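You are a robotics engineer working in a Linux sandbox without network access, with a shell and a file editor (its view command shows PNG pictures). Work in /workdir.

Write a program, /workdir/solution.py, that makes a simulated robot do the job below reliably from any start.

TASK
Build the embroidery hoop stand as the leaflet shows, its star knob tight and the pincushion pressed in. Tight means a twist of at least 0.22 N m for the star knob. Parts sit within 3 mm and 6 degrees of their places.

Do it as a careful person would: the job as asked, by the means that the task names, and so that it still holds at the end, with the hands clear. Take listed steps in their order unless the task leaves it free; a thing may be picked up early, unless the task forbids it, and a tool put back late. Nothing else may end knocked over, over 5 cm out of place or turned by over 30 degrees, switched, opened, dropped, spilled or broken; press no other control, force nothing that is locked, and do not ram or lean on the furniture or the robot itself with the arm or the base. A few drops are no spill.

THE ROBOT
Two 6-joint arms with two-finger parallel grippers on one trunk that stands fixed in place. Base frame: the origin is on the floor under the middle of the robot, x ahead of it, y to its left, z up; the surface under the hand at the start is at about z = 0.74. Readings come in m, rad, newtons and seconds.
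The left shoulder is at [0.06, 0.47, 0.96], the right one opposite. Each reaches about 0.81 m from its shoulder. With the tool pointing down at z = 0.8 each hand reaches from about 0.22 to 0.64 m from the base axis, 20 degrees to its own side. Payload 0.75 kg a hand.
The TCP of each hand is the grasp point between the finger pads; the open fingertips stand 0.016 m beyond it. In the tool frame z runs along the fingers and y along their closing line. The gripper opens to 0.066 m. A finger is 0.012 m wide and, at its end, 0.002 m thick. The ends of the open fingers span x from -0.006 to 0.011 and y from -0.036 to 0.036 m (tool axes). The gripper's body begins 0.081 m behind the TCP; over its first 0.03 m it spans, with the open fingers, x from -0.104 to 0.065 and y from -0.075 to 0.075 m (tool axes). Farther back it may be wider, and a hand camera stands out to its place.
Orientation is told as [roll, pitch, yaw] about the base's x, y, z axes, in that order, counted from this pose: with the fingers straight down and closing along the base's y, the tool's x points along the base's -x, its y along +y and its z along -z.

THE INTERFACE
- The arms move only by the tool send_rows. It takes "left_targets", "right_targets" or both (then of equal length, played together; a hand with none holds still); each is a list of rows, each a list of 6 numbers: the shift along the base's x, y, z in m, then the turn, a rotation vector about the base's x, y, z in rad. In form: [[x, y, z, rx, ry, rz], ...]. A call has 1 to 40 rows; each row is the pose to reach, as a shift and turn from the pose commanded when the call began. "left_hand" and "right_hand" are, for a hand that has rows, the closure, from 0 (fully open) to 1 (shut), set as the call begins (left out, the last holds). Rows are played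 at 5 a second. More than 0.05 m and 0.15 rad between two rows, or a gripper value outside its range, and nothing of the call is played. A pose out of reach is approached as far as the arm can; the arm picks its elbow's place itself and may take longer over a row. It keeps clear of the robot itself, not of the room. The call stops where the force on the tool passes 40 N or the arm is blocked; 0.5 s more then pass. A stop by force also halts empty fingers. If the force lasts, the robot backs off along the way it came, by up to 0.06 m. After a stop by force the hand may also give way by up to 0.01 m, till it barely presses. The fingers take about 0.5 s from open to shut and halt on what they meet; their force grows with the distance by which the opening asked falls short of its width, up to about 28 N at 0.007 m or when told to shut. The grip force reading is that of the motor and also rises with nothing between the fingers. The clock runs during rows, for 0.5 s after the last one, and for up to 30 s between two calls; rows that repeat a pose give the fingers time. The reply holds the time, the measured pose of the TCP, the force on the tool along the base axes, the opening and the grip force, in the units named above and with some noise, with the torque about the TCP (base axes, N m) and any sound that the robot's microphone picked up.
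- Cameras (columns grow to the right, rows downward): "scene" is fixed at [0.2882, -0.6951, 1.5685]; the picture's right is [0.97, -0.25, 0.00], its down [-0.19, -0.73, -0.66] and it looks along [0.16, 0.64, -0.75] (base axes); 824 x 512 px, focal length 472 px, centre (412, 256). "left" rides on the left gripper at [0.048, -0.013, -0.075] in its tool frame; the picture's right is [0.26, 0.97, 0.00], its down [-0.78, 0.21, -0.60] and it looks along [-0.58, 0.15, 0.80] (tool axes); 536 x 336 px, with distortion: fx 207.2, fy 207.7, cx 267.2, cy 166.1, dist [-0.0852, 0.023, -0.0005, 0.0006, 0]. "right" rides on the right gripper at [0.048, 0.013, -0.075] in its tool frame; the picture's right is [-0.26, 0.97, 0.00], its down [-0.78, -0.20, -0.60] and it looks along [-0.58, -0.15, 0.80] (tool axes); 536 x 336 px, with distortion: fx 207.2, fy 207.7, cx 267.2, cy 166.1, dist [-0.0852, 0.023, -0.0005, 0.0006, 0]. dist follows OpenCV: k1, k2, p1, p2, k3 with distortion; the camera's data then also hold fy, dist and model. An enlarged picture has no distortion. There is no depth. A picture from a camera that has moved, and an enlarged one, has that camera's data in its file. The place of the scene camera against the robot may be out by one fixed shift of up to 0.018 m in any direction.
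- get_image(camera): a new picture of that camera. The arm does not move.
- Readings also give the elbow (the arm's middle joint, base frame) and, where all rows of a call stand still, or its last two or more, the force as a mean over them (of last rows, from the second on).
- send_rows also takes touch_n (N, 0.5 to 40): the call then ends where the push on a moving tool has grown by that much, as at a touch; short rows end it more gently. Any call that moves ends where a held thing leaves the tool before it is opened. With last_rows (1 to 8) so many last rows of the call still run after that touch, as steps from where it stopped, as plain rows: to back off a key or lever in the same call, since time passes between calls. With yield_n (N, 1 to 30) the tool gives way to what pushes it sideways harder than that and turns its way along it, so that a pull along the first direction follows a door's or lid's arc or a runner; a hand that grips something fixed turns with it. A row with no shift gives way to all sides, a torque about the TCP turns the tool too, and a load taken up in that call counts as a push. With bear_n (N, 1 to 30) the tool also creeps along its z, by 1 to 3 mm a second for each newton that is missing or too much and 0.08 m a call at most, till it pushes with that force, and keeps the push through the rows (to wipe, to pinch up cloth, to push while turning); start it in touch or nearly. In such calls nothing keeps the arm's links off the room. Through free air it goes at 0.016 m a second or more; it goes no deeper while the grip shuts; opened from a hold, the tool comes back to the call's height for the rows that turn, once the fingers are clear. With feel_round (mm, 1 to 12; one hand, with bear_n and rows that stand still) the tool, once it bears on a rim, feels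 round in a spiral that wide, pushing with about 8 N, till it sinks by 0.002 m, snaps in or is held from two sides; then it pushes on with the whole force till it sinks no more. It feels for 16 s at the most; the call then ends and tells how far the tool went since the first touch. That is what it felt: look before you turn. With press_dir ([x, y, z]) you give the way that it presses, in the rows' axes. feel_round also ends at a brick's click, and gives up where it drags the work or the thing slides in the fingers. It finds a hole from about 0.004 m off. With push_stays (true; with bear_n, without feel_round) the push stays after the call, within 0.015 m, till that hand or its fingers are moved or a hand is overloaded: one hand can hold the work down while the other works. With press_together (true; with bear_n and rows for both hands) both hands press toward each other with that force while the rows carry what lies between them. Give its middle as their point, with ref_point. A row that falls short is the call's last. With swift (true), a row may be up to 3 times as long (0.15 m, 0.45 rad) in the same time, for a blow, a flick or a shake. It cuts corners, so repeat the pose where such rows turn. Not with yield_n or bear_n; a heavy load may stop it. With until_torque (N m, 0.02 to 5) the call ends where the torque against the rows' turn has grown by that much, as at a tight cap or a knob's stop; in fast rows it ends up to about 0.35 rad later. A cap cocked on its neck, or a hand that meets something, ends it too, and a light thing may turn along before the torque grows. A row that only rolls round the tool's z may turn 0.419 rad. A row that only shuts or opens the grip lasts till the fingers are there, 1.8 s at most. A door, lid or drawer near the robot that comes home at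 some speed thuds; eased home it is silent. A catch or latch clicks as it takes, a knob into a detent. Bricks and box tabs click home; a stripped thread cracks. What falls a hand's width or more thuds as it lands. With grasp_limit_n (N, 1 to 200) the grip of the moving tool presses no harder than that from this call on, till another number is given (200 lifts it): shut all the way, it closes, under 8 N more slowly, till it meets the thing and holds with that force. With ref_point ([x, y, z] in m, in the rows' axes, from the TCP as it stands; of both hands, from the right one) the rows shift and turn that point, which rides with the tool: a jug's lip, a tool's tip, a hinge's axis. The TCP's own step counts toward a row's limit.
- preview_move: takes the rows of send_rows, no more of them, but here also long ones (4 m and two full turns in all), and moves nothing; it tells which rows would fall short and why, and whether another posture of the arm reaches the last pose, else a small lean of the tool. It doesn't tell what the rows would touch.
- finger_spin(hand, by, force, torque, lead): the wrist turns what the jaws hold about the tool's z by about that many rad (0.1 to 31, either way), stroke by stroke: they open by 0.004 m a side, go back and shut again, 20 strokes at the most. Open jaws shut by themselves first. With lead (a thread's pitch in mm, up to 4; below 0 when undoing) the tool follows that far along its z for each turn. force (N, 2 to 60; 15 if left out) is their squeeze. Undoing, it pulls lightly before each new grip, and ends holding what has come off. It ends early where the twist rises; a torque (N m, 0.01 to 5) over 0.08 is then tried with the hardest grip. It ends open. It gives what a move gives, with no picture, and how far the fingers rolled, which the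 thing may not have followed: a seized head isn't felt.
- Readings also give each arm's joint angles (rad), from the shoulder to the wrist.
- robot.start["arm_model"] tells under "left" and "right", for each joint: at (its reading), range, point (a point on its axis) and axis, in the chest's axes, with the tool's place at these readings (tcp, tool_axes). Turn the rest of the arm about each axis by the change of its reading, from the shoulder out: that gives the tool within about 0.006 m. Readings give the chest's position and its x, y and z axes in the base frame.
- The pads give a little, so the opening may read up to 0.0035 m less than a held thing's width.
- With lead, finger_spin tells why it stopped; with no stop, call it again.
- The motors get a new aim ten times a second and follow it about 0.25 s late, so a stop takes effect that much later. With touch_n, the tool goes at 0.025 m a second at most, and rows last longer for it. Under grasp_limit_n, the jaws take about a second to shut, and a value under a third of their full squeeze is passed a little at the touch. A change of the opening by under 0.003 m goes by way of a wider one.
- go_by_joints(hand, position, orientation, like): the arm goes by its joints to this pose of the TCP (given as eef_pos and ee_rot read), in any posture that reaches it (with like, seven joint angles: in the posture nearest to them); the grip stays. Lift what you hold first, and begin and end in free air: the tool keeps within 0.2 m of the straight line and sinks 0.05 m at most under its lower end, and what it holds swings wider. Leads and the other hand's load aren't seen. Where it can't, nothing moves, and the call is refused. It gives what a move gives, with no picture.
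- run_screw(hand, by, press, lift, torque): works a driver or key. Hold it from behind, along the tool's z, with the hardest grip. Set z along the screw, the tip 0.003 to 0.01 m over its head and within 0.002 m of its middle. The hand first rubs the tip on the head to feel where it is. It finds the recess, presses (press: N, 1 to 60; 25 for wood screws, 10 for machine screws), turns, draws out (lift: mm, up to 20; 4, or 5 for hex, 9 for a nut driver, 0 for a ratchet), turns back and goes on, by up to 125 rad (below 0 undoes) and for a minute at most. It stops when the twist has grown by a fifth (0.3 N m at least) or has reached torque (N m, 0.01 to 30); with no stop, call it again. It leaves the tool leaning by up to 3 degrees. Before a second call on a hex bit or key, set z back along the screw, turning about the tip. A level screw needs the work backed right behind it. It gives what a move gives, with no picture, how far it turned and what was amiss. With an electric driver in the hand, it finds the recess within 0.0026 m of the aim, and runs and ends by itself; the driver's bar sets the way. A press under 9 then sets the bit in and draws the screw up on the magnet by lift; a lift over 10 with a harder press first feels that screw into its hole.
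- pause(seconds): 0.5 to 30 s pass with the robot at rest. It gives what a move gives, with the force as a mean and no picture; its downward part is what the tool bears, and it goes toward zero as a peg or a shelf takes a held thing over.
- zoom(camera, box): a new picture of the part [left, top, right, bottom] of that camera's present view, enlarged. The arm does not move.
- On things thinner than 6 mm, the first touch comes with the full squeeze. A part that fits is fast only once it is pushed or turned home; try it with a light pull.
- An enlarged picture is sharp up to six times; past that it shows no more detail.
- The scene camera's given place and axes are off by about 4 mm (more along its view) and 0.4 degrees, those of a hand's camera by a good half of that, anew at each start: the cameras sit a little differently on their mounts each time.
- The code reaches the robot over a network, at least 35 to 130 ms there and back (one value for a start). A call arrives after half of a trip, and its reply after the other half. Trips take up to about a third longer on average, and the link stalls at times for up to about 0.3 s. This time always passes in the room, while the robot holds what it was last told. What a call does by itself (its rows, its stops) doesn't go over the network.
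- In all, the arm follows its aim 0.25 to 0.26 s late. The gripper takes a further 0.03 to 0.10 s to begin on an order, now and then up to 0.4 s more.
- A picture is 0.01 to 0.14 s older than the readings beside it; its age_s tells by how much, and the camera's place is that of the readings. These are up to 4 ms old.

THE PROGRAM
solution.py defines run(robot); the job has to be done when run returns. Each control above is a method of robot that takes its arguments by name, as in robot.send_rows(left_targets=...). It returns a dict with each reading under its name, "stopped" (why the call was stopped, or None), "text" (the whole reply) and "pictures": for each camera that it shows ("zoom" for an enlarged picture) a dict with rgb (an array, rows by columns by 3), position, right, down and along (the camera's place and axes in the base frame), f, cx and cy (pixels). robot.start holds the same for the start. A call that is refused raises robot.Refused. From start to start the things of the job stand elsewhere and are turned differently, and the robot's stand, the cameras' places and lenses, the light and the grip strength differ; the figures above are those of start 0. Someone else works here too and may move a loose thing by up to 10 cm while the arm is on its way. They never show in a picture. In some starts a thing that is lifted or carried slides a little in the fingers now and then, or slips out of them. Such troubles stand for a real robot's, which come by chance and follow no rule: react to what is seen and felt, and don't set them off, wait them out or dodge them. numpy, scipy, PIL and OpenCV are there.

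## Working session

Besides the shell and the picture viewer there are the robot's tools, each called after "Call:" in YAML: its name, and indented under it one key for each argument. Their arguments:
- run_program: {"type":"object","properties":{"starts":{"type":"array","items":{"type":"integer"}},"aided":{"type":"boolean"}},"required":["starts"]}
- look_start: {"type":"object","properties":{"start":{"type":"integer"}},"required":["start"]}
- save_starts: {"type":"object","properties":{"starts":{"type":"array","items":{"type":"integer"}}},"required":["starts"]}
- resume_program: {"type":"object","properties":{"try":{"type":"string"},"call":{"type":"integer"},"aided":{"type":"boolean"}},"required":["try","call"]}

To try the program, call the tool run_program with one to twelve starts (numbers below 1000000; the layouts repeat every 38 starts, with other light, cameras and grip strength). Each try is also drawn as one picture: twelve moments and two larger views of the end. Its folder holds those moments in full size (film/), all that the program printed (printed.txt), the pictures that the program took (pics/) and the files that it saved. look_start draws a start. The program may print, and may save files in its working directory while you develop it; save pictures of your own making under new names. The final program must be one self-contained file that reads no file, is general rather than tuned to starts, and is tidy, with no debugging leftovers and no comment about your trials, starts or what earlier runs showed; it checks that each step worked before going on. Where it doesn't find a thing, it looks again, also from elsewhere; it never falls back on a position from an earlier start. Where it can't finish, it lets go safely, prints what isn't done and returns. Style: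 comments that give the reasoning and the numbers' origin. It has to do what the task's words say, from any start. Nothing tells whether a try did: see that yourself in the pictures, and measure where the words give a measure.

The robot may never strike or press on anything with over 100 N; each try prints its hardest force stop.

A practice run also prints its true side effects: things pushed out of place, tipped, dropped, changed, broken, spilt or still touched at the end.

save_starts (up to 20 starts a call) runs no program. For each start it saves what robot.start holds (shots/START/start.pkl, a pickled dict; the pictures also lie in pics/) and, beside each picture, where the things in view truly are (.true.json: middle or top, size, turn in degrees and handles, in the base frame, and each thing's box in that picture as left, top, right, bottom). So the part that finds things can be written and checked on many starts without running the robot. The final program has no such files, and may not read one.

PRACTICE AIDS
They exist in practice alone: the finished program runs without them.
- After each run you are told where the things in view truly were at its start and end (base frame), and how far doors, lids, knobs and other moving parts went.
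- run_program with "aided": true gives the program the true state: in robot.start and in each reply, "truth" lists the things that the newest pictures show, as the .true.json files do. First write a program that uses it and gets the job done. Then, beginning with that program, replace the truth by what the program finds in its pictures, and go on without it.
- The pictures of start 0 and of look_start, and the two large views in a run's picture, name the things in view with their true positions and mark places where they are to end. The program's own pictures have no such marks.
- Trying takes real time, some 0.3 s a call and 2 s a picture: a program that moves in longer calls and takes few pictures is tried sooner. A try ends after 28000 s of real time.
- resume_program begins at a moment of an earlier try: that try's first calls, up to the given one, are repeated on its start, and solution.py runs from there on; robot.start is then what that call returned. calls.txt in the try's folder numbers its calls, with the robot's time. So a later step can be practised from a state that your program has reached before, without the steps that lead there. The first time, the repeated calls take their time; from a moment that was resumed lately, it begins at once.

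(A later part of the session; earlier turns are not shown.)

```bash
cd /workdir && cat src/k_job.py && cat dev/e9.py && cat dev/build.sh
```

```text
# ---------------------------------------------------------------- the job

class LegTops(Seat):
    """The inner hoop's seat, which goes by how the four legs stand."""

    def __init__(self, base, legs):
        super().__init__(base, 0, [10])
        self.legs = legs

    @property
    def T(self):
        tops = np.array([carry(leg.T, EZ * 92 * MM) for leg in self.legs])
        spokes = (tops - tops.mean(0)) @ [1, 1j, 0]
        return upright(tops.mean(0) - EZ * 10 * MM, np.angle((spokes ** 4).sum()) / 4)


class Builder(Handler):
    """The steps of the leaflet."""

    def seated(self, part, seat):
        """Well within the 3 mm and 6 degrees that are asked for."""
        offset = self.offset(part, seat)
        return length(offset[:3]) < 2.2 * MM and length(offset[3:]) < 4.5 * DEG

    def fit(self, part, seat, join=None):
        """Get one part onto its seat, whatever happens on the way."""
        trouble = None
        for attempt in range(9):
            if part.parent not in self.hands and self.seated(part, seat) and not (join and trouble):
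                part.attach(seat.parent)
                return
            try:
                if part.parent in self.hands and not isinstance(trouble, Moved):
                    self.carry_out(part, self.plan_aside(part, ()))  # for a fresh grip
                if part.parent not in self.hands:
                    part.attach(None)
                    self.fetch_base()
                if part.parent is not seat.parent:
                    move = self.plan(part, seat, REGRIP_COST * (1 + attempt))
                    if move.cost > 12 and part.name.endswith("arm") and self.options(part)[0].min() > 4:
                        self.shove(part)
                    else:
                        self.carry_out(part, move, join if move.seat is seat else None)
                trouble = None
            except Trouble as error:
                trouble = error
                self.recover(part, trouble)
        raise Lost(f"the {part.name} did not go on")

    def press_in(self, hand, seat):
        part = hand.held
        self.insert(hand, seat)
        self.watch(part, seat)
        hand.bear(20, 10)
        #D self.tell('pressed', hand, seat); log(told(hand.reply))
        hand.set_jaws(0)
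        self.watch(part, seat)
        hand.rise(6 * MM)
        #D self.tell('pulled', hand, seat); log(told(hand.reply))
        self.watch(part, seat)
        hand.bear(20, 10)
        #D self.tell('pressed', hand, seat); log(told(hand.reply))

    def screw_on(self, hand, seat):
        knob = hand.held
        for _ in range(6):
            hand.approach(self.over(hand, seat, seat.gates[0] - 0.5 * MM), knob.local[:3, 3], beyond=4 * MM)
            #D self.tell('peck', hand, seat)
            if length(self.watch(knob, seat)[:2]) < 0.8 * MM:
                break
        for by in (4, 10, 20, 31, 31):
            hand.note(self.robot.finger_spin(hand=hand.name, by=by, torque=0.35, lead=1.25))
            hand.command = None
            #D log('   spin', hand.q, hand.T[:3, 3] / MM, hand.reply['time_s'], hand.reply[hand.name + '_torque'], hand.width, told(hand.reply))
            knob.local = inverse(hand.T) @ shifted(nearest_alike(knob, seat.T, knob.T), max(self.offset(knob, seat)[2], 0) * EZ)
            try:
                self.watch(knob, seat)
            except Trouble:
                pass
            if hand.reply["stopped"]:
                break

    def drag(self, base, goal):
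        """Slide the base to the goal, by its post or by the highest part on that."""
        handle = [base] + [part for name in ("column", "dark arm", "pale arm") for part in self.all(name) if part.parent]
        move = self.plan_drag(handle[-1], goal @ inverse(base.T))
        #D log('== drag', move.cost, move.hand.name, 'tilt %.0f' % (tilt_of(move.grip.hold @ pose(DOWN)) / DEG))
        if move.cost == np.inf:
            raise Lost("no hand reaches the base")
        hand = move.hand
        self.pinch(handle[-1], move)
        held, lag = inverse(hand.T) @ base.T, np.zeros(3)
        for _ in range(4):  # its friction holds the soft arm back by a centimetre
            hand.line(shifted(goal @ inverse(held), lag), 6 * MM)
            base.local = hand.T @ held
            self.settle(base)
            short = (goal - base.T)[:3, 3]
            #D log('   dragged', twist_between(goal, base.T) / spread(1, 1), hand.reply[hand.name + '_wrist_force'])
            if length(short) < 3 * MM:
                break
            lag += short
        hand.set_jaws(hand.width + 14 * MM)
        hand.rise(0.08)
        self.glance(hand, base)

    def fetch_base(self):
        """Bring the base within reach, unless it still stands where that was last seen to."""
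        base = self.base
        for _ in range(8):
            if self.berth is not None and length(base.points - self.berth).max() < 12 * MM:
                return
            path, crowded = self.plan_slide(base)
            crowded = [hand.held for hand in self.hands if hand.held] + crowded
            self.berth = base.points
            part = crowded[0] if crowded else base
            try:
                if part.name in ("spool", "pincushion") and self.plan(part, self.seats[part.name], np.inf).cost < 6:
                    self.fit(part, self.seats[part.name], self.joins.get(part.name))
                elif crowded:
                    move = self.plan_aside(part, path)
                    if move.cost > 8 and part.name.endswith("arm"):
                        self.shove(part)
                    else:
                        self.carry_out(part, move)
                elif length(path[-1].points - base.points).max() > 4 * MM:
                    self.drag(base, path[-1].T)
            except Trouble as trouble:
                self.recover(part, trouble)
            self.berth = None if crowded else path[-1].points

    def build(self):
        base, dark, pale, inner = (self.all(name)[0] for name in ("base", "dark arm", "pale arm", "inner hoop"))
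        legs = self.all("leg")
        self.base, self.berth = base, None
        self.joins = {"pincushion": self.press_in, "knob": self.screw_on}
        self.seats = {
            "spool": Seat(base, (*PIN, 24), [30]),
            "pincushion": Seat(base, (*SOCKET, 14), [10]),
            "column": Seat(base, (*POST, 24), [67, 49]),
            "dark arm": Seat(base, (*POST, 60), [31, 13]),
            "pale arm": Seat(dark, 0, [24, 14, 7], np.pi / 2),
            "washer": Seat(base, (*POST, 74), [17.2]),
            "knob": Seat(base, (*POST, 80), [11.2], short=10, only=SPINNING),
        }
        for name, seat in self.seats.items():
            self.fit(self.all(name)[0], seat, self.joins.get(name))
        holes = [Seat(arm, (x, 0, 3), [TENONS["leg"]]) for arm in (dark, pale) for x in (LEG_CIRCLE, -LEG_CIRCLE)]
        shoulder = min((hand.shoulder for hand in self.hands), key=lambda at: length(at - legs[0].centre))
        holes.sort(key=lambda hole: -length(hole.T[:3, 3] - shoulder))
        for leg, hole in zip(sorted(legs, key=lambda leg: length(leg.centre - base.centre)), holes):
            self.fit(leg, hole)
        self.fit(inner, LegTops(base, legs))
        self.fit(self.all("outer hoop")[0], Seat(inner, (0, 0, 3), [14], yaw_of(base.T) - yaw_of(inner.T), short=9))


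def run(robot):
    c=Builder(Spy(robot)); log(time.strftime('%T'))
    try:
        c.take_stock(); c.build()
    except Exception: log(traceback.format_exc()[-700:])
    log('END',max(h.reply['time_s'] for h in c.hands),'pics',c.robot.n,'cpu %.0f'%time.process_time(),time.strftime('%T'))
#!/bin/sh
# usage: build.sh [dev tail file]; lines marked "#D " are live in dev builds and dropped from the final one
cd /workdir
if [ -n "$1" ]; then cat src/*.py | sed 's/#D //' > solution.py; cat dev/devlib.py dev/$1 >> solution.py; else cat src/*.py | grep -v '#D ' > solution.py; fi
python -m py_compile solution.py && rm -rf __pycache__; date +%T
```

```bash
cd /workdir && cat src/i_plan.py && cat dev/devlib.py
```

```text
# ---------------------------------------------------------------- choosing hands, grips and places

class Grip:
    """A way to hold a part: hold is the tool's pose in the part's frame."""

    def __init__(self, at, bearing, width, tilt, cost=0.0):
        """at (mm) is where the fingers pinch and how low their tips go."""
        R = tool_pose(0, bearing * DEG, tilt * DEG)[:3, :3]
        z, x0, x1, _, _ = FINGER[0]
        lowest = min(R[2] @ (x0, 0, z), R[2] @ (x1, 0, z))
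        self.hold = pose(R, (at - np.r_[R[:2] @ ((x0 + x1) / 2, 0, z - 3), lowest]) * MM)
        self.width = width * MM
        self.cost = cost + (tilt / 30) ** 2  # leaning fingers bear on less of the part


def grips(name, sites, tilts=range(-80, 81, 10)):
    """The grips at sites (place, bearing, width, cost) in which the open gripper clears the part itself."""
    found = [Grip(np.array(at), bearing, width, tilt, cost) for at, bearing, width, cost in sites for tilt in tilts]
    return [grip for grip in found
            if SHAPES[name].distance(carry(grip.hold, gripper_skin(round(grip.width / MM) + 10)[:, :3])).min() > 0]


def rim_sites(radius, angles, height, width):
    return [(radius * heading(a * DEG) + height * EZ, a + side, width, 0) for a in angles for side in (90, -90)]


# Beside the notch, where an arm is whole; farther out or less deep only if need be.
ARM_SITES = [((x, 0, z), bearing, 32, (x > 30) + (z > 2)) for x in (28, 42) for z in (2, 7) for bearing in (0, 180)]
GRIPS = {name: grips(name, *how) for name, how in {
    "base": [[((*POST, 30), a, 18 if a % 180 else 12, 0) for a in range(0, 360, 90)]],
    "spool": [[((0, 0, 18), 0, 25.5, 0)]],
    "pincushion": [[((0, 0, 16), 0, 39.5, 0)]],
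    "column": [[((0, 0, 16), 0, 41.6, 0)]],
    "dark arm": [ARM_SITES],
    "pale arm": [ARM_SITES],
    "washer": [[((0, 0, 1.2), 0, 27.2, 0)]],
    "knob": [[((0, 0, 8), 0, 37, 0)]],
    "leg": [[((0, 0, 45), 0, 14, 0)]],
    "inner hoop": [rim_sites(72.5, (25, 45, 65), 5, 7), range(-40, 41, 10)],
    "outer hoop": [rim_sites(79.9, range(-60, 241, 15), 6, 6.2), range(-40, 41, 10)],
}.items()}
# The one grip in which the wrist can spin the knob: upright, and on its axis.
SPINNING = min(GRIPS["knob"], key=lambda grip: grip.cost)
SPINNING.hold[:2, 3] = 0
# How many turns about its axis leave a part as it was; the others count as round.
FOLDS = {"base": 1, "dark arm": 2, "pale arm": 2, "inner hoop": 4, "outer hoop": 1}
REGRIP_COST = 4.0  # as much as leaning the fingers by 60 degrees
UPRIGHT_REACH = 0.57  # from the shoulder: upper arm and forearm, less room for corrections

Carry = collections.namedtuple("Carry", "cost hand grip pick put seat")


class Seat(Body):
    """Where a part is to go (mm).

    gates are the heights above that at which it meets a tip or a rim. short is
    the height at which the carrying ends, and only the grip, if but one will do.
    """

    def __init__(self, on, at, gates=(), yaw=0.0, short=0, only=None):
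        super().__init__("seat", local=upright(np.multiply(at, MM), yaw), parent=on)
        self.gates, self.short, self.only = np.multiply(gates, MM), short * MM, only
        self.headroom = max(self.gates, default=0) - self.short + 10 * MM


def alike(part, T):
    """The poses that cannot be told from T."""
    n = FOLDS.get(part.name, 24)
    return np.array([T @ upright(0, 2 * np.pi * k / n) for k in range(n)])


def nearest_alike(part, T, near):
    step = 2 * np.pi / FOLDS.get(part.name, 1e6)
    M = T[:3, :3].T @ near[:3, :3]
    return T @ upright(0, step * round(np.arctan2(M[1, 0] - M[0, 1], M[0, 0] + M[1, 1]) / step))


def way_out(tools):
    """The direction nearest to upward in which open fingers slide off a part."""
    closing = tools[..., :3, 1]
    return unit(EZ - closing * closing[..., 2:])


def gaps(shape, poses, other):
    """The distance of the shape, at each of a stack of poses, from another body."""
    relative, small, large = inverse(other.T) @ poses, shape, other.shape
    if small.radius > large.radius:
        relative, small, large = np.linalg.inv(relative), large, small
    return large.distance(carry(relative, small.few).reshape(-1, 3)).reshape(-1, len(small.few)).min(1)


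class Planner(Finder):
    """Works out which hand takes a thing, how, and by way of which places."""

    def rate(self, hand, tools, width, obstacles):
        """The cost of going to each of the tool poses with the jaws this far open, and away again."""
        out, skin = way_out(tools), gripper_skin(round(width / MM))
        cost = hand.strain(tools) + 0.5 * hand.strain(shifted(tools, 15 * MM * out)) \
            + np.where(np.abs(tools[:, 2, 1]) < 0.55, 6 * tools[:, 2, 1] ** 2, np.inf)
        for lift in (0, 0.02, 0.05, 0.09):
            live = np.flatnonzero(cost < np.inf)
            if not len(live) or not obstacles:
                break
            above = hand.raised(shifted(tools[live], min(lift, 0.05) * out[live]), max(lift - 0.05, 0))
            room = self.clearance(above, skin, obstacles)
            cost[live] += np.where(room > 0, 0.5 * np.exp(-np.abs(room) / (4 * MM)), np.inf)
            if lift == 0:  # better where the jaws can also open wide
                cost[live] += self.clearance(above, gripper_skin(round(width / MM) + 12), obstacles) < 0
        return cost

    def options(self, part, seat=None, roughly=False):
        """For each hand and grip, the cost and the best tool pose with the part on the seat, or where it is.

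        Roughly, only the arms' reach is looked at.
        """
        T, headroom = (shifted(seat.T, seat.short * EZ), seat.headroom) if seat else (part.T, 0)
        kit, obstacles = GRIPS[part.name], [] if roughly else self.standing(part)
        tools = alike(part, T)[None] @ np.array([grip.hold for grip in kit])[:, None]
        flat = tools.reshape(-1, 4, 4)
        cost = np.array([self.rate(hand, flat, kit[-1].width + 10 * MM, obstacles) + 0.5 * hand.strain(shifted(flat, headroom * EZ))
                         for hand in self.hands]).reshape(2, len(kit), -1)
        if seat is None and part.parent in self.hands:
            cost[:] = np.inf
            cost[self.hands.index(part.parent), kit.index(part.parent.grip)] = 0
        return cost.min(2), tools[np.arange(len(kit)), cost.argmin(2)]

    def best_carry(self, part, source, target, seat):
        """The best hand and grip that two sets of options share."""
        kit = GRIPS[part.name]
        cost = source[0] + target[0] + [grip.cost if seat.only in (None, grip) else np.inf for grip in kit]
        h, g = np.unravel_index(cost.argmin(), cost.shape)
        return Carry(cost[h, g], self.hands[h], kit[g], source[1][h, g], target[1][h, g], seat)

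    def on_table(self, P):
        """How far points lie within the part of the table that is known to be there and clear."""
        known = np.vstack([board.points for board in self.all("board")])
        x, y = P[..., 0], P[..., 1]
        return np.min([x - self.brink[0] - self.brink[1] * y, known[:, 0].max() - x,
                       y - known[:, 1].min() + 0.05, known[:, 1].max() + 0.05 - y], 0)

    def rests(self, part, avoid=()):
        """Free places where the part can be set down: a leg needs a hole, the others level ground."""
        others = self.standing(part) + list(avoid)
        if part.name == "leg":
            seats = [Seat(on, at, [TENONS["leg"]]) for on, at in self.holes]
            return [seat for seat in seats if all(length(leg.T[:3, 3] - seat.T[:3, 3]) > 10 * MM for leg in self.all("leg"))]
        yaws = np.random.default_rng(0).uniform(0, 2 * np.pi, 1200)
        spots = np.array([upright(at, yaw) for at, yaw in
                          zip(grid(np.linspace(0.25, 0.62, 24), np.linspace(-0.4, 0.4, 50), [TABLE_Z]), yaws)])
        core = carry(spots, part.shape.few * [0.75, 0.75, 0] + 10 * MM * EZ)  # the rest may overhang
        free = self.on_table(core).min(1) > 10 * MM
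        for body in sorted(others, key=lambda body: body.name not in SLABS):
            upon = (body.distance(core.reshape(-1, 3)).reshape(len(spots), -1).max(1) < -5 * MM) \
                & (body.name in SLABS and body not in avoid)
            spots[upon, 2, 3] += SLABS.get(body.name, 0) * MM
            free &= upon | (gaps(part.shape, spots, body) > 14 * MM)
        return [Seat(None, T[:3, 3] / MM, yaw=yaw_of(T)) for T in spots[free]]

    def cheapest(self, rests, move_to, best):
        """The best of the moves to the rests, looking closely only at those that are roughly good."""
        for move in sorted((move_to(rest, True) for rest in rests), key=lambda move: move.cost)[:150]:
            if move.cost + 0.5 < best.cost:
                best = min(best, move_to(move.seat, False), key=lambda move: move.cost)
        return best

    def plan(self, part, seat, regrip_cost=REGRIP_COST):
        """The first carry of the cheapest way to the seat, if need be by way of a resting place."""
        source, target = self.options(part), self.options(part, seat)
        direct = self.best_carry(part, source, target, seat)

        def by_way_of(rest, roughly):
            between = self.options(part, rest, roughly)
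            first = self.best_carry(part, source, between, rest)
            return first._replace(cost=first.cost + regrip_cost + self.best_carry(part, between, target, seat).cost)

        if direct.cost <= regrip_cost + source[0].min() + target[0].min():
            return direct
        return self.cheapest(self.rests(part), by_way_of, direct)

    def plan_aside(self, part, avoid):
        """The carry to a resting place clear of the bodies to avoid, and near the middle, where both hands reach."""
        source = self.options(part)

        def aside(rest, roughly):
            move = self.best_carry(part, source, self.options(part, rest, roughly), rest)
            return move._replace(cost=move.cost + 10 * abs(rest.T[1, 3]))

        return self.cheapest(self.rests(part, avoid), aside, Carry(np.inf, *[None] * 5))

    def plan_slide(self, base):
        """The base's way to where its post is within reach, and the parts that lie in that way.

        The knob can only be spun by a hand that stands upright over the post.
        Beyond that, the less either hand has to lean its fingers, the better.
        """
        moves = grid(np.arange(-0.2, 0.011, 0.01), np.arange(-0.1, 0.101, 0.005), [0], [0], [0], np.arange(-28, 29, 14) * DEG)
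        post = base.T @ pose(at=np.r_[POST, 0] * MM)
        reach = np.array([length((post[:3, 3] + moves[:, :3] - hand.root)[:, :2]) for hand in self.hands])
        knob = self.all("knob")[0]
        relay = np.minimum(self.options(knob)[0][:, GRIPS["knob"].index(SPINNING)], REGRIP_COST)
        cost = (knob.parent is not base) * (relay[:, None] + 1000 * np.maximum(reach - UPRIGHT_REACH, 0)).min(0) \
            + 200 * (np.maximum(reach - 0.54, 0) ** 2).sum(0) + length(moves * [10, 10, 0, 0, 0, 3]) + (length(moves) > MM)
        ways = np.array([[nudged(post, k * move) for move in moves] for k in (0.35, 0.7, 1)]) @ inverse(post) @ base.T
        cost[self.on_table(carry(ways[-1], base.shape.few)).min(1) < min(self.on_table(base.points).min() - MM, 5 * MM)] = np.inf
        crowded = {}
        for body in self.standing(base):
            wanted = {"board": 8, "dark arm": 25, "pale arm": 25}.get(body.name, 14) * MM  # for fingers to get at it
            wanted = min(wanted, gaps(base.shape, base.T[None], body)[0] - MM)
            crowded[body] = np.min([gaps(base.shape, stage, body) for stage in ways], 0) < wanted
            cost[crowded[body]] += REGRIP_COST if body.name in GRIPS else np.inf
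        best = cost.argmin()
        #D log('slide', moves[best], 'cost %.1f' % cost[best], 'reach', reach[:, best], [b.name for b in crowded if crowded[b][best]])
        return [Body("base", base.shape, T) for T in (base.T, *ways[:, best])], [body for body in crowded if crowded[body][best]]

    def plan_drag(self, handle, motion):
        """How to hold the base by its post, or by a part on it, all through a motion."""
        kit = GRIPS[handle.name]
        tools = (alike(handle, handle.T)[:, None] @ np.array([grip.hold for grip in kit])).reshape(-1, 4, 4)
        cost = np.array([self.rate(hand, tools, kit[-1].width + 10 * MM, self.standing(handle)) + hand.strain(motion @ tools)
                         for hand in self.hands]) + np.resize([grip.cost for grip in kit], len(tools))
        h, i = np.unravel_index(cost.argmin(), cost.shape)
        return Carry(cost[h, i], self.hands[h], kit[i % len(kit)], tools[i], motion @ tools[i], None)

    def plan_shove(self, arm):
        """The hand, the tool pose and the shift that draw a cross arm into the open, by shut fingertips in its slot."""
        shifts, others = grid(*[np.arange(-0.05, 0.051, 0.0025)] * 2, [0]), self.standing(arm)
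        spots = shifted(upright((*arm.centre[:2], TABLE_Z), yaw_of(arm.T)), shifts)
        room = np.min([gaps(arm.shape, spots, body) for body in others] + [self.on_table(spots[:, :3, 3])], 0)
        goal = spots[np.argmax(np.minimum(room, 22 * MM) - 0.1 * length(shifts))]
        depth = (8 if arm.name == "pale arm" else 2) * MM  # 5 to 6 mm into the slot
        start, end = carry(arm.T, (depth + 4 * MM) * EZ) - 4 * MM * EZ, carry(goal, depth * EZ)
        pokes = [Grip(0, bearing, 0, tilt) for bearing in range(0, 360, 30) for tilt in (0, 15, 30, 45)]
        holds = np.array([poke.hold for poke in pokes])
        cost = np.array([sum(self.rate(hand, shifted(holds, at), 0, others) for at in (start, end)) for hand in self.hands]) \
            + [2 * poke.cost for poke in pokes]
        if cost.min() == np.inf:
            raise Lost(f"no hand gets at the {arm.name}")
        h, i = np.unravel_index(cost.argmin(), cost.shape)
        return self.hands[h], shifted(holds[i], start), end - start


import pickle, time, traceback
np.set_printoptions(precision=2, suppress=True, linewidth=200)
LOG=open('log.txt','a')
def log(*a): print(*a,file=LOG,flush=True)
NSHOW=[0]
def show(fit,views,label):
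    ims=[]
    for view in views:
        m=(255*(view.rgb/255.)**.7).astype('uint8')
        for t in fit.traces:
            if t.view is not view: continue
            P,gap,cr=t.match(0.6); uv=view.project(P)[0]; k=max(1,int(1/max(np.median(t.share)*1.5,.1)))
            for (u,v),c in list(zip(uv,cr))[::k]: cv2.circle(m,(int((u-.5)*16),int((v-.5)*16)),10,(0,255,0) if c>.4 else (0,120,255),-1,cv2.LINE_AA,4)
        if view.camera.T[2,1]>0: m=m[::-1,::-1]
        ims.append(cv2.resize(m,(536,332)))
    if len(ims)>2: ims+=[0*ims[0]]*(len(ims)%2); m=np.vstack([np.hstack(ims[i:i+2]) for i in range(0,len(ims),2)])
    else: m=np.hstack(ims)
    NSHOW[0]+=1; cv2.imwrite('v%03d.jpg'%NSHOW[0],m[...,::-1],[cv2.IMWRITE_JPEG_QUALITY,92]); print('v%d'%NSHOW[0],end='',file=LOG)
KIND={'hoop stand base':'base','round column':'column','dark cross arm':'dark arm','pale cross arm':'pale arm','thick washer':'washer','rose cotton spool':'spool','lugged inner hoop':'inner hoop','dark outer hoop':'outer hoop','hoop leg':'leg','star knob':'knob','pincushion':'pincushion','hoop parts board':'board','leg parts board':'board'}
def true_body(t):
    T=upright([t['centre'][0],t['centre'][1],t['foot_top_z'][0]],t['yaw']*DEG)
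    if t['name']=='dark outer hoop': T=T@upright([0,-5.5*MM,0],np.pi)
    return Body(KIND[t['name']],SHAPES[KIND[t['name']]],T)
def dump(*a):
    with open('dump.pkl','ab') as f: pickle.dump(a,f)
def told(r): return ' | '.join(l for l in r['text'].splitlines() if not l.startswith(('left_','right_','chest','time_s')))
TRUTH={}
class Spy:
    def __init__(s,r): s.r=r; s.n=0; s.calls=0
    def __getattr__(s,k):
        if k in ('send_rows','go_by_joints','finger_spin','pause','get_image'): s.calls+=1
        return getattr(s.r,k)
    def zoom(s,**k):
        r=s.r.zoom(**k); s.n+=1; s.calls+=1; tr=[t for t in r.get('truth') or [] if t['name'] in KIND]
        for t in tr: TRUTH[t['name'],round(t['centre'][1]/.03) if t['name']=='hoop leg' else 0]=t
        return r
def tell(c,what,hand,seat): log('     '+what,(c.offset(hand.held,seat)/spread(1,1))[:3],'F',hand.reply[hand.name+'_wrist_force'],'w %.1f'%(hand.width/MM),'t',hand.reply['time_s'])
Cell.tell=tell
def report(c,views):
    log('brink',c.brink*1000,'views',len(views),'missing',c.missing(),'t',c.hands[1].reply['time_s'],time.strftime('%T'))
    if not TRUTH: return log('; '.join('%s %.2f %s %.0f'%(b.name,b.merit,(b.centre/MM).round(),tilt_of(b.T)/DEG) for b in c.things))
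    near=lambda b,m: min([t for t in TRUTH.values() if KIND[t['name']]==b.name],key=lambda t:length((b.centre-m-t['centre'])[:2]))
    m=(c.things[0].centre-near(c.things[0],0)['centre'])*[1,1,0]
    A=np.array([b.centre for b in c.things]); B=np.array([near(b,m)['centre'] for b in c.things]); a,b=A@[1,1j,0],B@[1,1j,0]
    rot=(b[0]-b[1])/(a[0]-a[1]); e=(a-a[:2].mean())*rot/abs(rot)-(b-b[:2].mean()); E=np.c_[e.real,e.imag,(A-B)[:,2]*[x.name!='board' for x in c.things]]
    log('STOCK','; '.join('%s %.2f'%(b.name,b.merit)+' %s tilt %.0f/%d'%((e/MM).round(),tilt_of(b.T)/DEG,near(b,m)['tilt']) for b,e in zip(c.things,E) if b.merit<SURE or length(e)>3*MM or abs(tilt_of(b.T)/DEG-near(b,m)['tilt'])>2))
```

```bash
cd /workdir && cat src/c_parts.py src/f_cell.py
```

```text
# ---------------------------------------------------------------- the kit and the gripper
# All sizes are in mm, measured from enlarged pictures. A part's origin is the
# middle of its underside, with z up as it sits in the finished stand.

POST, PIN, SOCKET = (-35, 0), (82, 42), (82, -38)  # places on the base
LEG_CIRCLE = 60  # radius on which the four legs stand
SLABS = {"board": 16, "base": 24}  # what other things can lie on, and how high
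TENONS = {"leg": 11, "pincushion": 10}  # what can stand in a hole, and how deep
HOMES = {"leg": [(x, -60) for x in (-90, -30, 30, 90)], "pincushion": [(0, 55)]}  # those holes, in the legs' board
PEGS = [(-30, -120), (90, -120)]  # spare pegs on that board


def base_shape():
    return (Shape(3).box((-115, 115), (-75, 75), (2.6, 24), "wood")  # the slab stands on low feet
            .box((-44, -26), (-6, 6), (24, 71.2), "steel")
            .box((-43, -27), (-5, 5), (71.2, 73), "steel")
            .rod(3.85, 73, 91.2, "steel", at=POST, bevel=(0, 1))
            .rod(2.7, 24, 54, "brass", at=PIN, bevel=(0, 1))
            .rod(6.5, 12, 24, None, at=SOCKET).done())


def cross_arm_shape(paint, notch, web, slot):
    shape = Shape(2.5).box((-76, 76), (-16, 16), (0, 14), paint).box((-16.45, 16.45), (-16, 16), notch, None)
    shape.box((-slot[0], slot[0]), (-slot[1], slot[1]), web, None)
    for x in (-LEG_CIRCLE, LEG_CIRCLE):
        shape.rod(4.3, 0, 14, None, at=(x, 0))
    return shape.done()


def inner_hoop_shape():
    shape = Shape(3).rod(76, 3, 17, "wood", bore=69, bevel=(0, 1.5)).rod(80.5, 0, 3, "wood", bore=69)
    for k in (1, -1):
        shape.box((50 * k, 72 * k), (-10, 10), (0, 12), "wood").rod(4.7, 0, 12, None, at=(k * LEG_CIRCLE, 0))
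        shape.box((-10, 10), (50 * k, 72 * k), (0, 12), "wood").rod(4.7, 0, 12, None, at=(0, k * LEG_CIRCLE))
    return shape.done()


def outer_hoop_shape():
    shape = Shape(3).rod(83, 0, 13.7, "dark", bore=76.8)
    for k in (1, -1):
        shape.box((5.2 * k, 10.8 * k), (-94, -81), (2.3, 11.5), "brass")
    thumb_screw = [(x, -89.7 + 4.5 * np.cos(a), 7 + 4.5 * np.sin(a))
                   for x in (-24, -14) for a in np.arange(6) * 60 * DEG]
    return shape.hull(thumb_screw, "brass").done()


def knob_shape():
    return (Shape(1.5).lathe([(0, 8), (18, 8), (18, 22), (0, 22)], "black", lobes=1.3)
            .rod(18.6, 7, 8, "black").rod(9, 0, 7, "black").done())


def cushion_shape():
    dome = [(19.9 * np.cos(a), 28.4 + 15.3 * np.sin(a)) for a in np.arange(-12, 90, 10) * DEG]
    return (Shape(2).rod(5.9, 0, 10, "wood", bevel=(1, 0)).rod(19.6, 10, 25.3, "wood", bevel=(2.4, 0))
            .lathe([(0, dome[0][1]), *dome, (0, 43.7)], "red", smooth=True).done())


def spool_shape():
    return (Shape(1.5).rod(13, 0, 3.1, "wood", bore=3.5).rod(10, 3.1, 36.9, "rose", bore=3.5)
            .rod(12.4, 5.2, 34.8, "rose", bore=3.5).rod(13, 36.9, 40, "wood", bore=3.5).done())


def leg_shape():
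    return (Shape(1.5).rod(4, 0, 11, "wood", bevel=(1, 0)).rod(7, 11, 82, "wood")
            .rod(4, 82, 92, "wood", bevel=(0, 1)).done())


SHAPES = {
    "base": base_shape(),
    "board": Shape(5).box((-120, 120), (-150, 150), (0, 16), "green").done(),
    "peg": Shape(2).rod(3.2, 16, 29, "wood").done(),
    "spool": spool_shape(),
    "pincushion": cushion_shape(),
    "column": Shape(2).rod(20.8, 0, 36, "dark", bore=11.1).done(),
    "dark arm": cross_arm_shape("dark", notch=(7, 14), web=(0, 7), slot=(9.45, 6.45)),
    "pale arm": cross_arm_shape("wood", notch=(0, 7), web=(7, 14), slot=(6.45, 9.45)),
    "washer": Shape(1.5).rod(13.6, 0, 6, "brass", bore=4.25).done(),
    "knob": knob_shape(),
    "leg": leg_shape(),
    "inner hoop": inner_hoop_shape(),
    "outer hoop": outer_hoop_shape(),
}


def finger_shape(side, sections):
    """A piece of a finger, in the tool's axes, from sections (z, x from, x to, y from, y to)."""
    corners = [(x, side * y, z) for z, x0, x1, y0, y1 in sections for x in (x0, x1) for y in (y0, y1)]
    return Shape(2).hull(corners, "black")


FINGER = [(16, -1.27, 8.27, 0, 2), (-15, -11.6, 15.15, 2.65, 13.5), (-35, -18, 20, 4, 22),
          (-42, -21, 28, 5, 24), (-52, -22, 28, 5, 25), (-58, -17, 21, 6, 25), (-72, -17, 21, 6, 25)]
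FINGER_PIECES = {side: [finger_shape(side, FINGER[a:b]).done() for a, b in ((0, 2), (1, 3), (2, 6), (5, 7))]
                 for side in (1, -1)}


def palm_shape():
    shape = Shape(6).box((-18, 23), (-75, 75), (-93, -71), "black").box((-24, 26), (-75, 75), (-98, -93), "black")
    shape.box((-36, 33), (-35, 35), (-215, -90), "black")
    camera, bracket = [(23, -83), (49, -94), (64, -83), (55, -72)], [(-100, -97), (-111, -119), (-68, -140), (-36, -125)]
    for outline, half_width in ((camera, 24), (bracket, 30)):
        shape.hull([(x, y, z) for x, z in outline for y in (-half_width, half_width)], "black")
    return shape.done()


PALM = palm_shape()


# ---------------------------------------------------------------- two arms among things

@functools.lru_cache(None)
def gripper_skin(width):
    """Points all over the gripper (opening in mm), each with the clearance that it needs."""
    inside = grid(*[np.arange(a + 3 * MM, b, 14 * MM) for a, b in zip(PALM.low, PALM.high)])
    depth = -PALM.distance(inside)
    points = np.vstack([shape.points + EY * k * width / 2 * MM for k in (1, -1) for shape in FINGER_PIECES[k]]
                       + [PALM.points, inside[(depth > 0) & (depth < 14 * MM)]])
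    size = np.select([points[:, 2:] > 0, points[:, 2:] > -40 * MM], [3 * MM, 7 * MM], 14 * MM)
    points = points[np.unique(np.c_[(points / size).round(), size], axis=0, return_index=True)[1]]
    z, x0, x1, _, y = FINGER[0]
    points = np.vstack([points, grid([x0, x1], [-width / 2 - y, width / 2 + y], [z]) * MM])
    return np.c_[points, np.interp(points[:, 2] / MM, [-80, -15, 14], [8, 2, 0.5]) * MM]


# Balls of about 45 mm radius that cover the gripper, for keeping the arms apart.
GRIPPER_BALLS = np.array([(0, 25, -15), (0, -25, -15), (10, 50, -85), (10, -50, -85), (35, 0, -85),
                          (-70, 0, -110), (0, 0, -140)]) * MM


class Cell:
    """The two hands, the fixed camera and the things whose places are known."""

    def __init__(self, robot):
        self.robot = robot
        self.hands = [Hand(robot, "left"), Hand(robot, "right")]
        self.scene = Body("scene", local=camera_pose(robot.start["pictures"]["scene"]))
        self.things, self.no_go = [], []

    def other(self, hand):
        return self.hands[hand is self.hands[0]]

    @property
    def blockers(self):
        return self.things + self.hands[0].pieces + self.hands[1].pieces

    def snap(self, camera, points=None):
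        """An enlarged picture that frames the points, or the camera's whole view."""
        lens = self.robot.start["pictures"][camera.name]
        size = np.array(lens["rgb"].shape[1::-1])
        middle, half = size / 2, size / 2
        if points is not None:
            Q = carry(inverse(camera.T), points)
            xy = Q[:, :2] / np.maximum(Q[:, 2:], 5 * MM)
            r2 = np.minimum((xy ** 2).sum(1, keepdims=True), 3)
            k1, k2 = lens.get("dist", (0, 0))[:2]
            uv = np.clip(lens["f"] * xy * (1 + k1 * r2 + k2 * r2 ** 2) + [lens["cx"], lens["cy"]], 0, size)
            half = size / 2 * np.clip(1.15 * (np.ptp(uv, axis=0) / size).max(), 1 / 6, 1)
            middle = np.clip((uv.min(0) + uv.max(0)) / 2, half, size - half)
        box = [int(round(v)) for v in (*(middle - half), *(middle + half))]
        picture = self.robot.zoom(camera=camera.name, box=box)["pictures"]["zoom"]
        if camera.parent:
            #D dump('snap', camera.name, twist_between(camera.parent.tool(camera.parent.q), camera_pose(picture) @ inverse(camera.parent.told_mount)))
            camera.parent.place_at(camera_pose(picture) @ inverse(camera.parent.told_mount))
        return View(picture, camera)

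    def keep(self, view):
        """Make the view independent of where the arms go next."""
        for hand in self.hands:
            for piece in hand.pieces[view.camera is hand.camera:]:
                view.cover(piece.points)
            shoulder, elbow, wrist = hand.links(hand.q)
            limbs = [(shoulder - 0.2 * EZ, shoulder, 0.09), (shoulder, elbow, 0.055), (elbow, wrist, 0.045)]
            for a, b, radius in limbs if view.camera is not hand.camera else ():
                ball = radius * unit(grid(*[(-1, 0, 1)] * 3))
                view.cover(np.vstack([a + ball, b + ball]))
        if view.camera.parent:
            view.camera = Body(view.camera.name, local=view.camera.local, parent=Body("hand", local=view.camera.parent.T))
        return view

    def all(self, name):
        return [body for body in self.things if body.name == name]

    def standing(self, *but):
        """The things that no hand holds."""
        return [body for body in self.things if not set(body.chain()) & {*but, *self.hands}]

    def skin(self, hand):
        skin = gripper_skin(round(hand.width / MM))
        if hand.held is None:
            return skin
        load = carry(hand.held.local, hand.held.shape.points[::2])
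        return np.vstack([skin, np.c_[load, np.zeros(len(load))]])

    def clearance(self, tools, skin, bodies):
        """For each of a stack of tool poses, the room to spare round the skin (20 mm at most)."""
        P = carry(tools, skin[:, :3]).reshape(-1, 3)
        x, y, z = P.T.copy()
        room, least, most = z - TABLE_Z, P.min(0), P.max(0)
        for body in bodies + self.no_go:
            points = body.points
            low, high = points.min(0) - 25 * MM, points.max(0) + 25 * MM
            if (low < most).all() and (high > least).all():
                near = np.flatnonzero((z < high[2]) & (x > low[0]) & (x < high[0]) & (y > low[1]) & (y < high[1]))
                room[near] = np.minimum(room[near], body.distance(P[near]))
        return np.minimum((room.reshape(len(tools), -1) - skin[:, 3]).min(1), 20 * MM)

    def balls(self, hand, T):
        shoulder, elbow, wrist = hand.links(hand.joints(T))
        balls = [np.linspace(shoulder, elbow, 7), np.linspace(elbow, wrist, 7), carry(T, GRIPPER_BALLS)]
        if hand.held:
            shape = hand.held.shape
            core = shape.centre + (shape.points[::12] - shape.centre) * max(1 - 35 * MM / shape.radius, 0)
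            balls.append(carry(T @ hand.held.local, core))
        return np.vstack(balls)

    def arms_apart(self, hand, T, other_T=None):
        other = self.other(hand)
        theirs = self.balls(other, other.T if other_T is None else other_T)
        return length(self.balls(hand, T)[:, None] - theirs).min() - 90 * MM

    def route(self, hand, T):
        """Poses that lead up, across above the tallest thing, and down to T."""
        skin = self.skin(hand)[:, :3]
        ceiling = max([TABLE_Z + 0.1] + [body.points[:, 2].max() for body in self.standing()]) + 22 * MM

        def climb(tool):
            lack = max(ceiling - (skin @ tool[2, :3]).min() - tool[2, 3], 0)
            return [hand.raised(tool, lift) for lift in np.linspace(0, lack, int(np.ceil(lack / 0.03)) + 1)]

        up, down = climb(hand.T), climb(T)[::-1]
        a, b = hand.joints_for(up[-1]), hand.joints_for(down[0])
        # Rows may shift 0.05 m and turn 0.15 rad; the joints' shares can add up.
        swivel = 10 * length(twist_between(hand.tool(a), hand.tool(a + (b - a) / 10))[3:])
        n = int(max(np.abs(b - a)[:3].max() / 0.09, swivel / 0.13)) + 1
        return up[1:] + [climb(hand.truly(q, hand.errors))[-1] for q in np.linspace(a, b, n + 1)[1:-1]] + down

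    def travel(self, hand, T, **options):
        route = self.route(hand, T)
        if min(self.arms_apart(hand, tool) for tool in route) < min(20 * MM, self.arms_apart(hand, hand.T) - 5 * MM):
            self.retire(self.other(hand))
        self.fly(hand, route, **options)

    def fly(self, hand, route, **options):
        hand.drift = np.eye(4)
        hand.follow(route, **options)

    def retire(self, hand):
        """Draw the hand back towards its own shoulder, out of the other's way."""
        waist = np.clip(hand.q[0], -0.7, 0.7)
        T = tool_pose(hand.shoulder + 0.24 * heading(waist) + 0.03 * EZ, waist - np.clip(hand.q[5], -1, 1), 0.2)
        self.fly(hand, self.route(hand, T))

    def unblock_scene(self, hand, points):
        """Fold the arm up where it hides the fewest of the points from the fixed camera."""
        eye, out = self.scene.T[:3, 3], np.sign(hand.shoulder[1])
        sights = unit(points - eye)

        def cost(T):
            aside = length(np.cross((self.balls(hand, T) - eye)[:, None], sights)).min(0)
            return (aside < 55 * MM).mean() + 0.01 * abs(hand.joints(T)[0])

        self.travel(hand, min((hand.tool(np.array([out * waist, lean, 1.55 - lean, 0, 1.4, 0]))
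                               for waist in (0, 0.6, 1.2, 1.8) for lean in (-0.5, -0.2, 0.05)), key=cost))
```

```bash
cd /workdir && cat src/a_geom.py | sed -n 1,93p && sed -n '/^class Body/,$p' src/b_shape.py
```

```text
import collections
import functools
import itertools

import cv2
import numpy as np
from scipy.spatial import ConvexHull
from scipy.spatial.transform import Rotation

MM = 1e-3
DEG = np.pi / 180
TABLE_Z = 0.74  # given with the robot
EX, EY, EZ = np.eye(3)


# ---------------------------------------------------------------- poses

def turn(vector):
    return cv2.Rodrigues(np.asarray(vector, float))[0]


def turn_of(R):
    return Rotation.from_matrix(R).as_rotvec()


def pose(R=np.eye(3), at=(0, 0, 0)):
    T = np.eye(4)
    T[:3, :3], T[:3, 3] = R, at
    return T


def upright(at, yaw=0.0):
    return pose(turn(EZ * yaw), at)


def inverse(T):
    return pose(T[:3, :3].T, -T[:3, :3].T @ T[:3, 3])


def carry(T, points):
    """The points as placed by a pose, or by each of a stack of poses."""
    return np.asarray(points) @ T[..., :3, :3].swapaxes(-1, -2) + (T[:, None, :3, 3] if T.ndim > 2 else T[:3, 3])


def shifted(T, by):
    """Either may be a stack."""
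    step = np.zeros(np.shape(by)[:-1] + (4, 4))
    step[..., :3, 3] = by
    return T + step


def nudged(T, twist):
    """T shifted by twist[:3] and turned about its own origin by twist[3:]."""
    return pose(turn(twist[3:]) @ T[:3, :3], T[:3, 3] + twist[:3])


def twist_between(A, B):
    """The twist with nudged(A, twist) == B."""
    return np.r_[B[:3, 3] - A[:3, 3], turn_of(B[:3, :3] @ A[:3, :3].T)]


def length(v):
    return np.linalg.norm(v, axis=-1)


def unit(v):
    return v / np.maximum(length(v), 1e-12)[..., None]


def swing(a, b):
    """The smallest rotation that takes the direction a to the direction b."""
    axis = np.cross(a, b)
    if length(axis) < 1e-9:
        axis = np.cross(a, np.eye(3)[np.argmin(np.abs(a))]) * 1e-9
    return turn(unit(axis) * np.arctan2(length(axis), a @ b))


def tilt_of(T):
    return np.arccos(np.clip(T[2, 2], -1, 1))


def yaw_of(T):
    return np.arctan2(T[1, 0], T[0, 0])


def heading(angle):
    return np.stack([np.cos(angle), np.sin(angle), 0 * angle], -1)


def grid(*axes):
    return np.stack(np.meshgrid(*axes, indexing="ij"), -1).reshape(-1, len(axes))


class Body:
    """Something with a pose in its parent's frame, or in the room's if it has none."""

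    def __init__(self, name, shape=None, local=np.eye(4), parent=None, margin=0.0):
        self.name, self.shape, self.local, self.parent = name, shape, local, parent
        self.margin = margin  # how much larger than its shape it may look

    @property
    def T(self):
        return self.local if self.parent is None else self.parent.T @ self.local

    @property
    def centre(self):
        return carry(self.T, self.shape.centre)

    @property
    def points(self):
        return carry(self.T, self.shape.points)

    def chain(self):
        return [self] + (self.parent.chain() if self.parent else [])

    def attach(self, parent):
        T = self.T
        self.parent, self.local = parent, T if parent is None else inverse(parent.T) @ T

    def distance(self, P):
        return self.shape.distance(carry(inverse(self.T), P))
```

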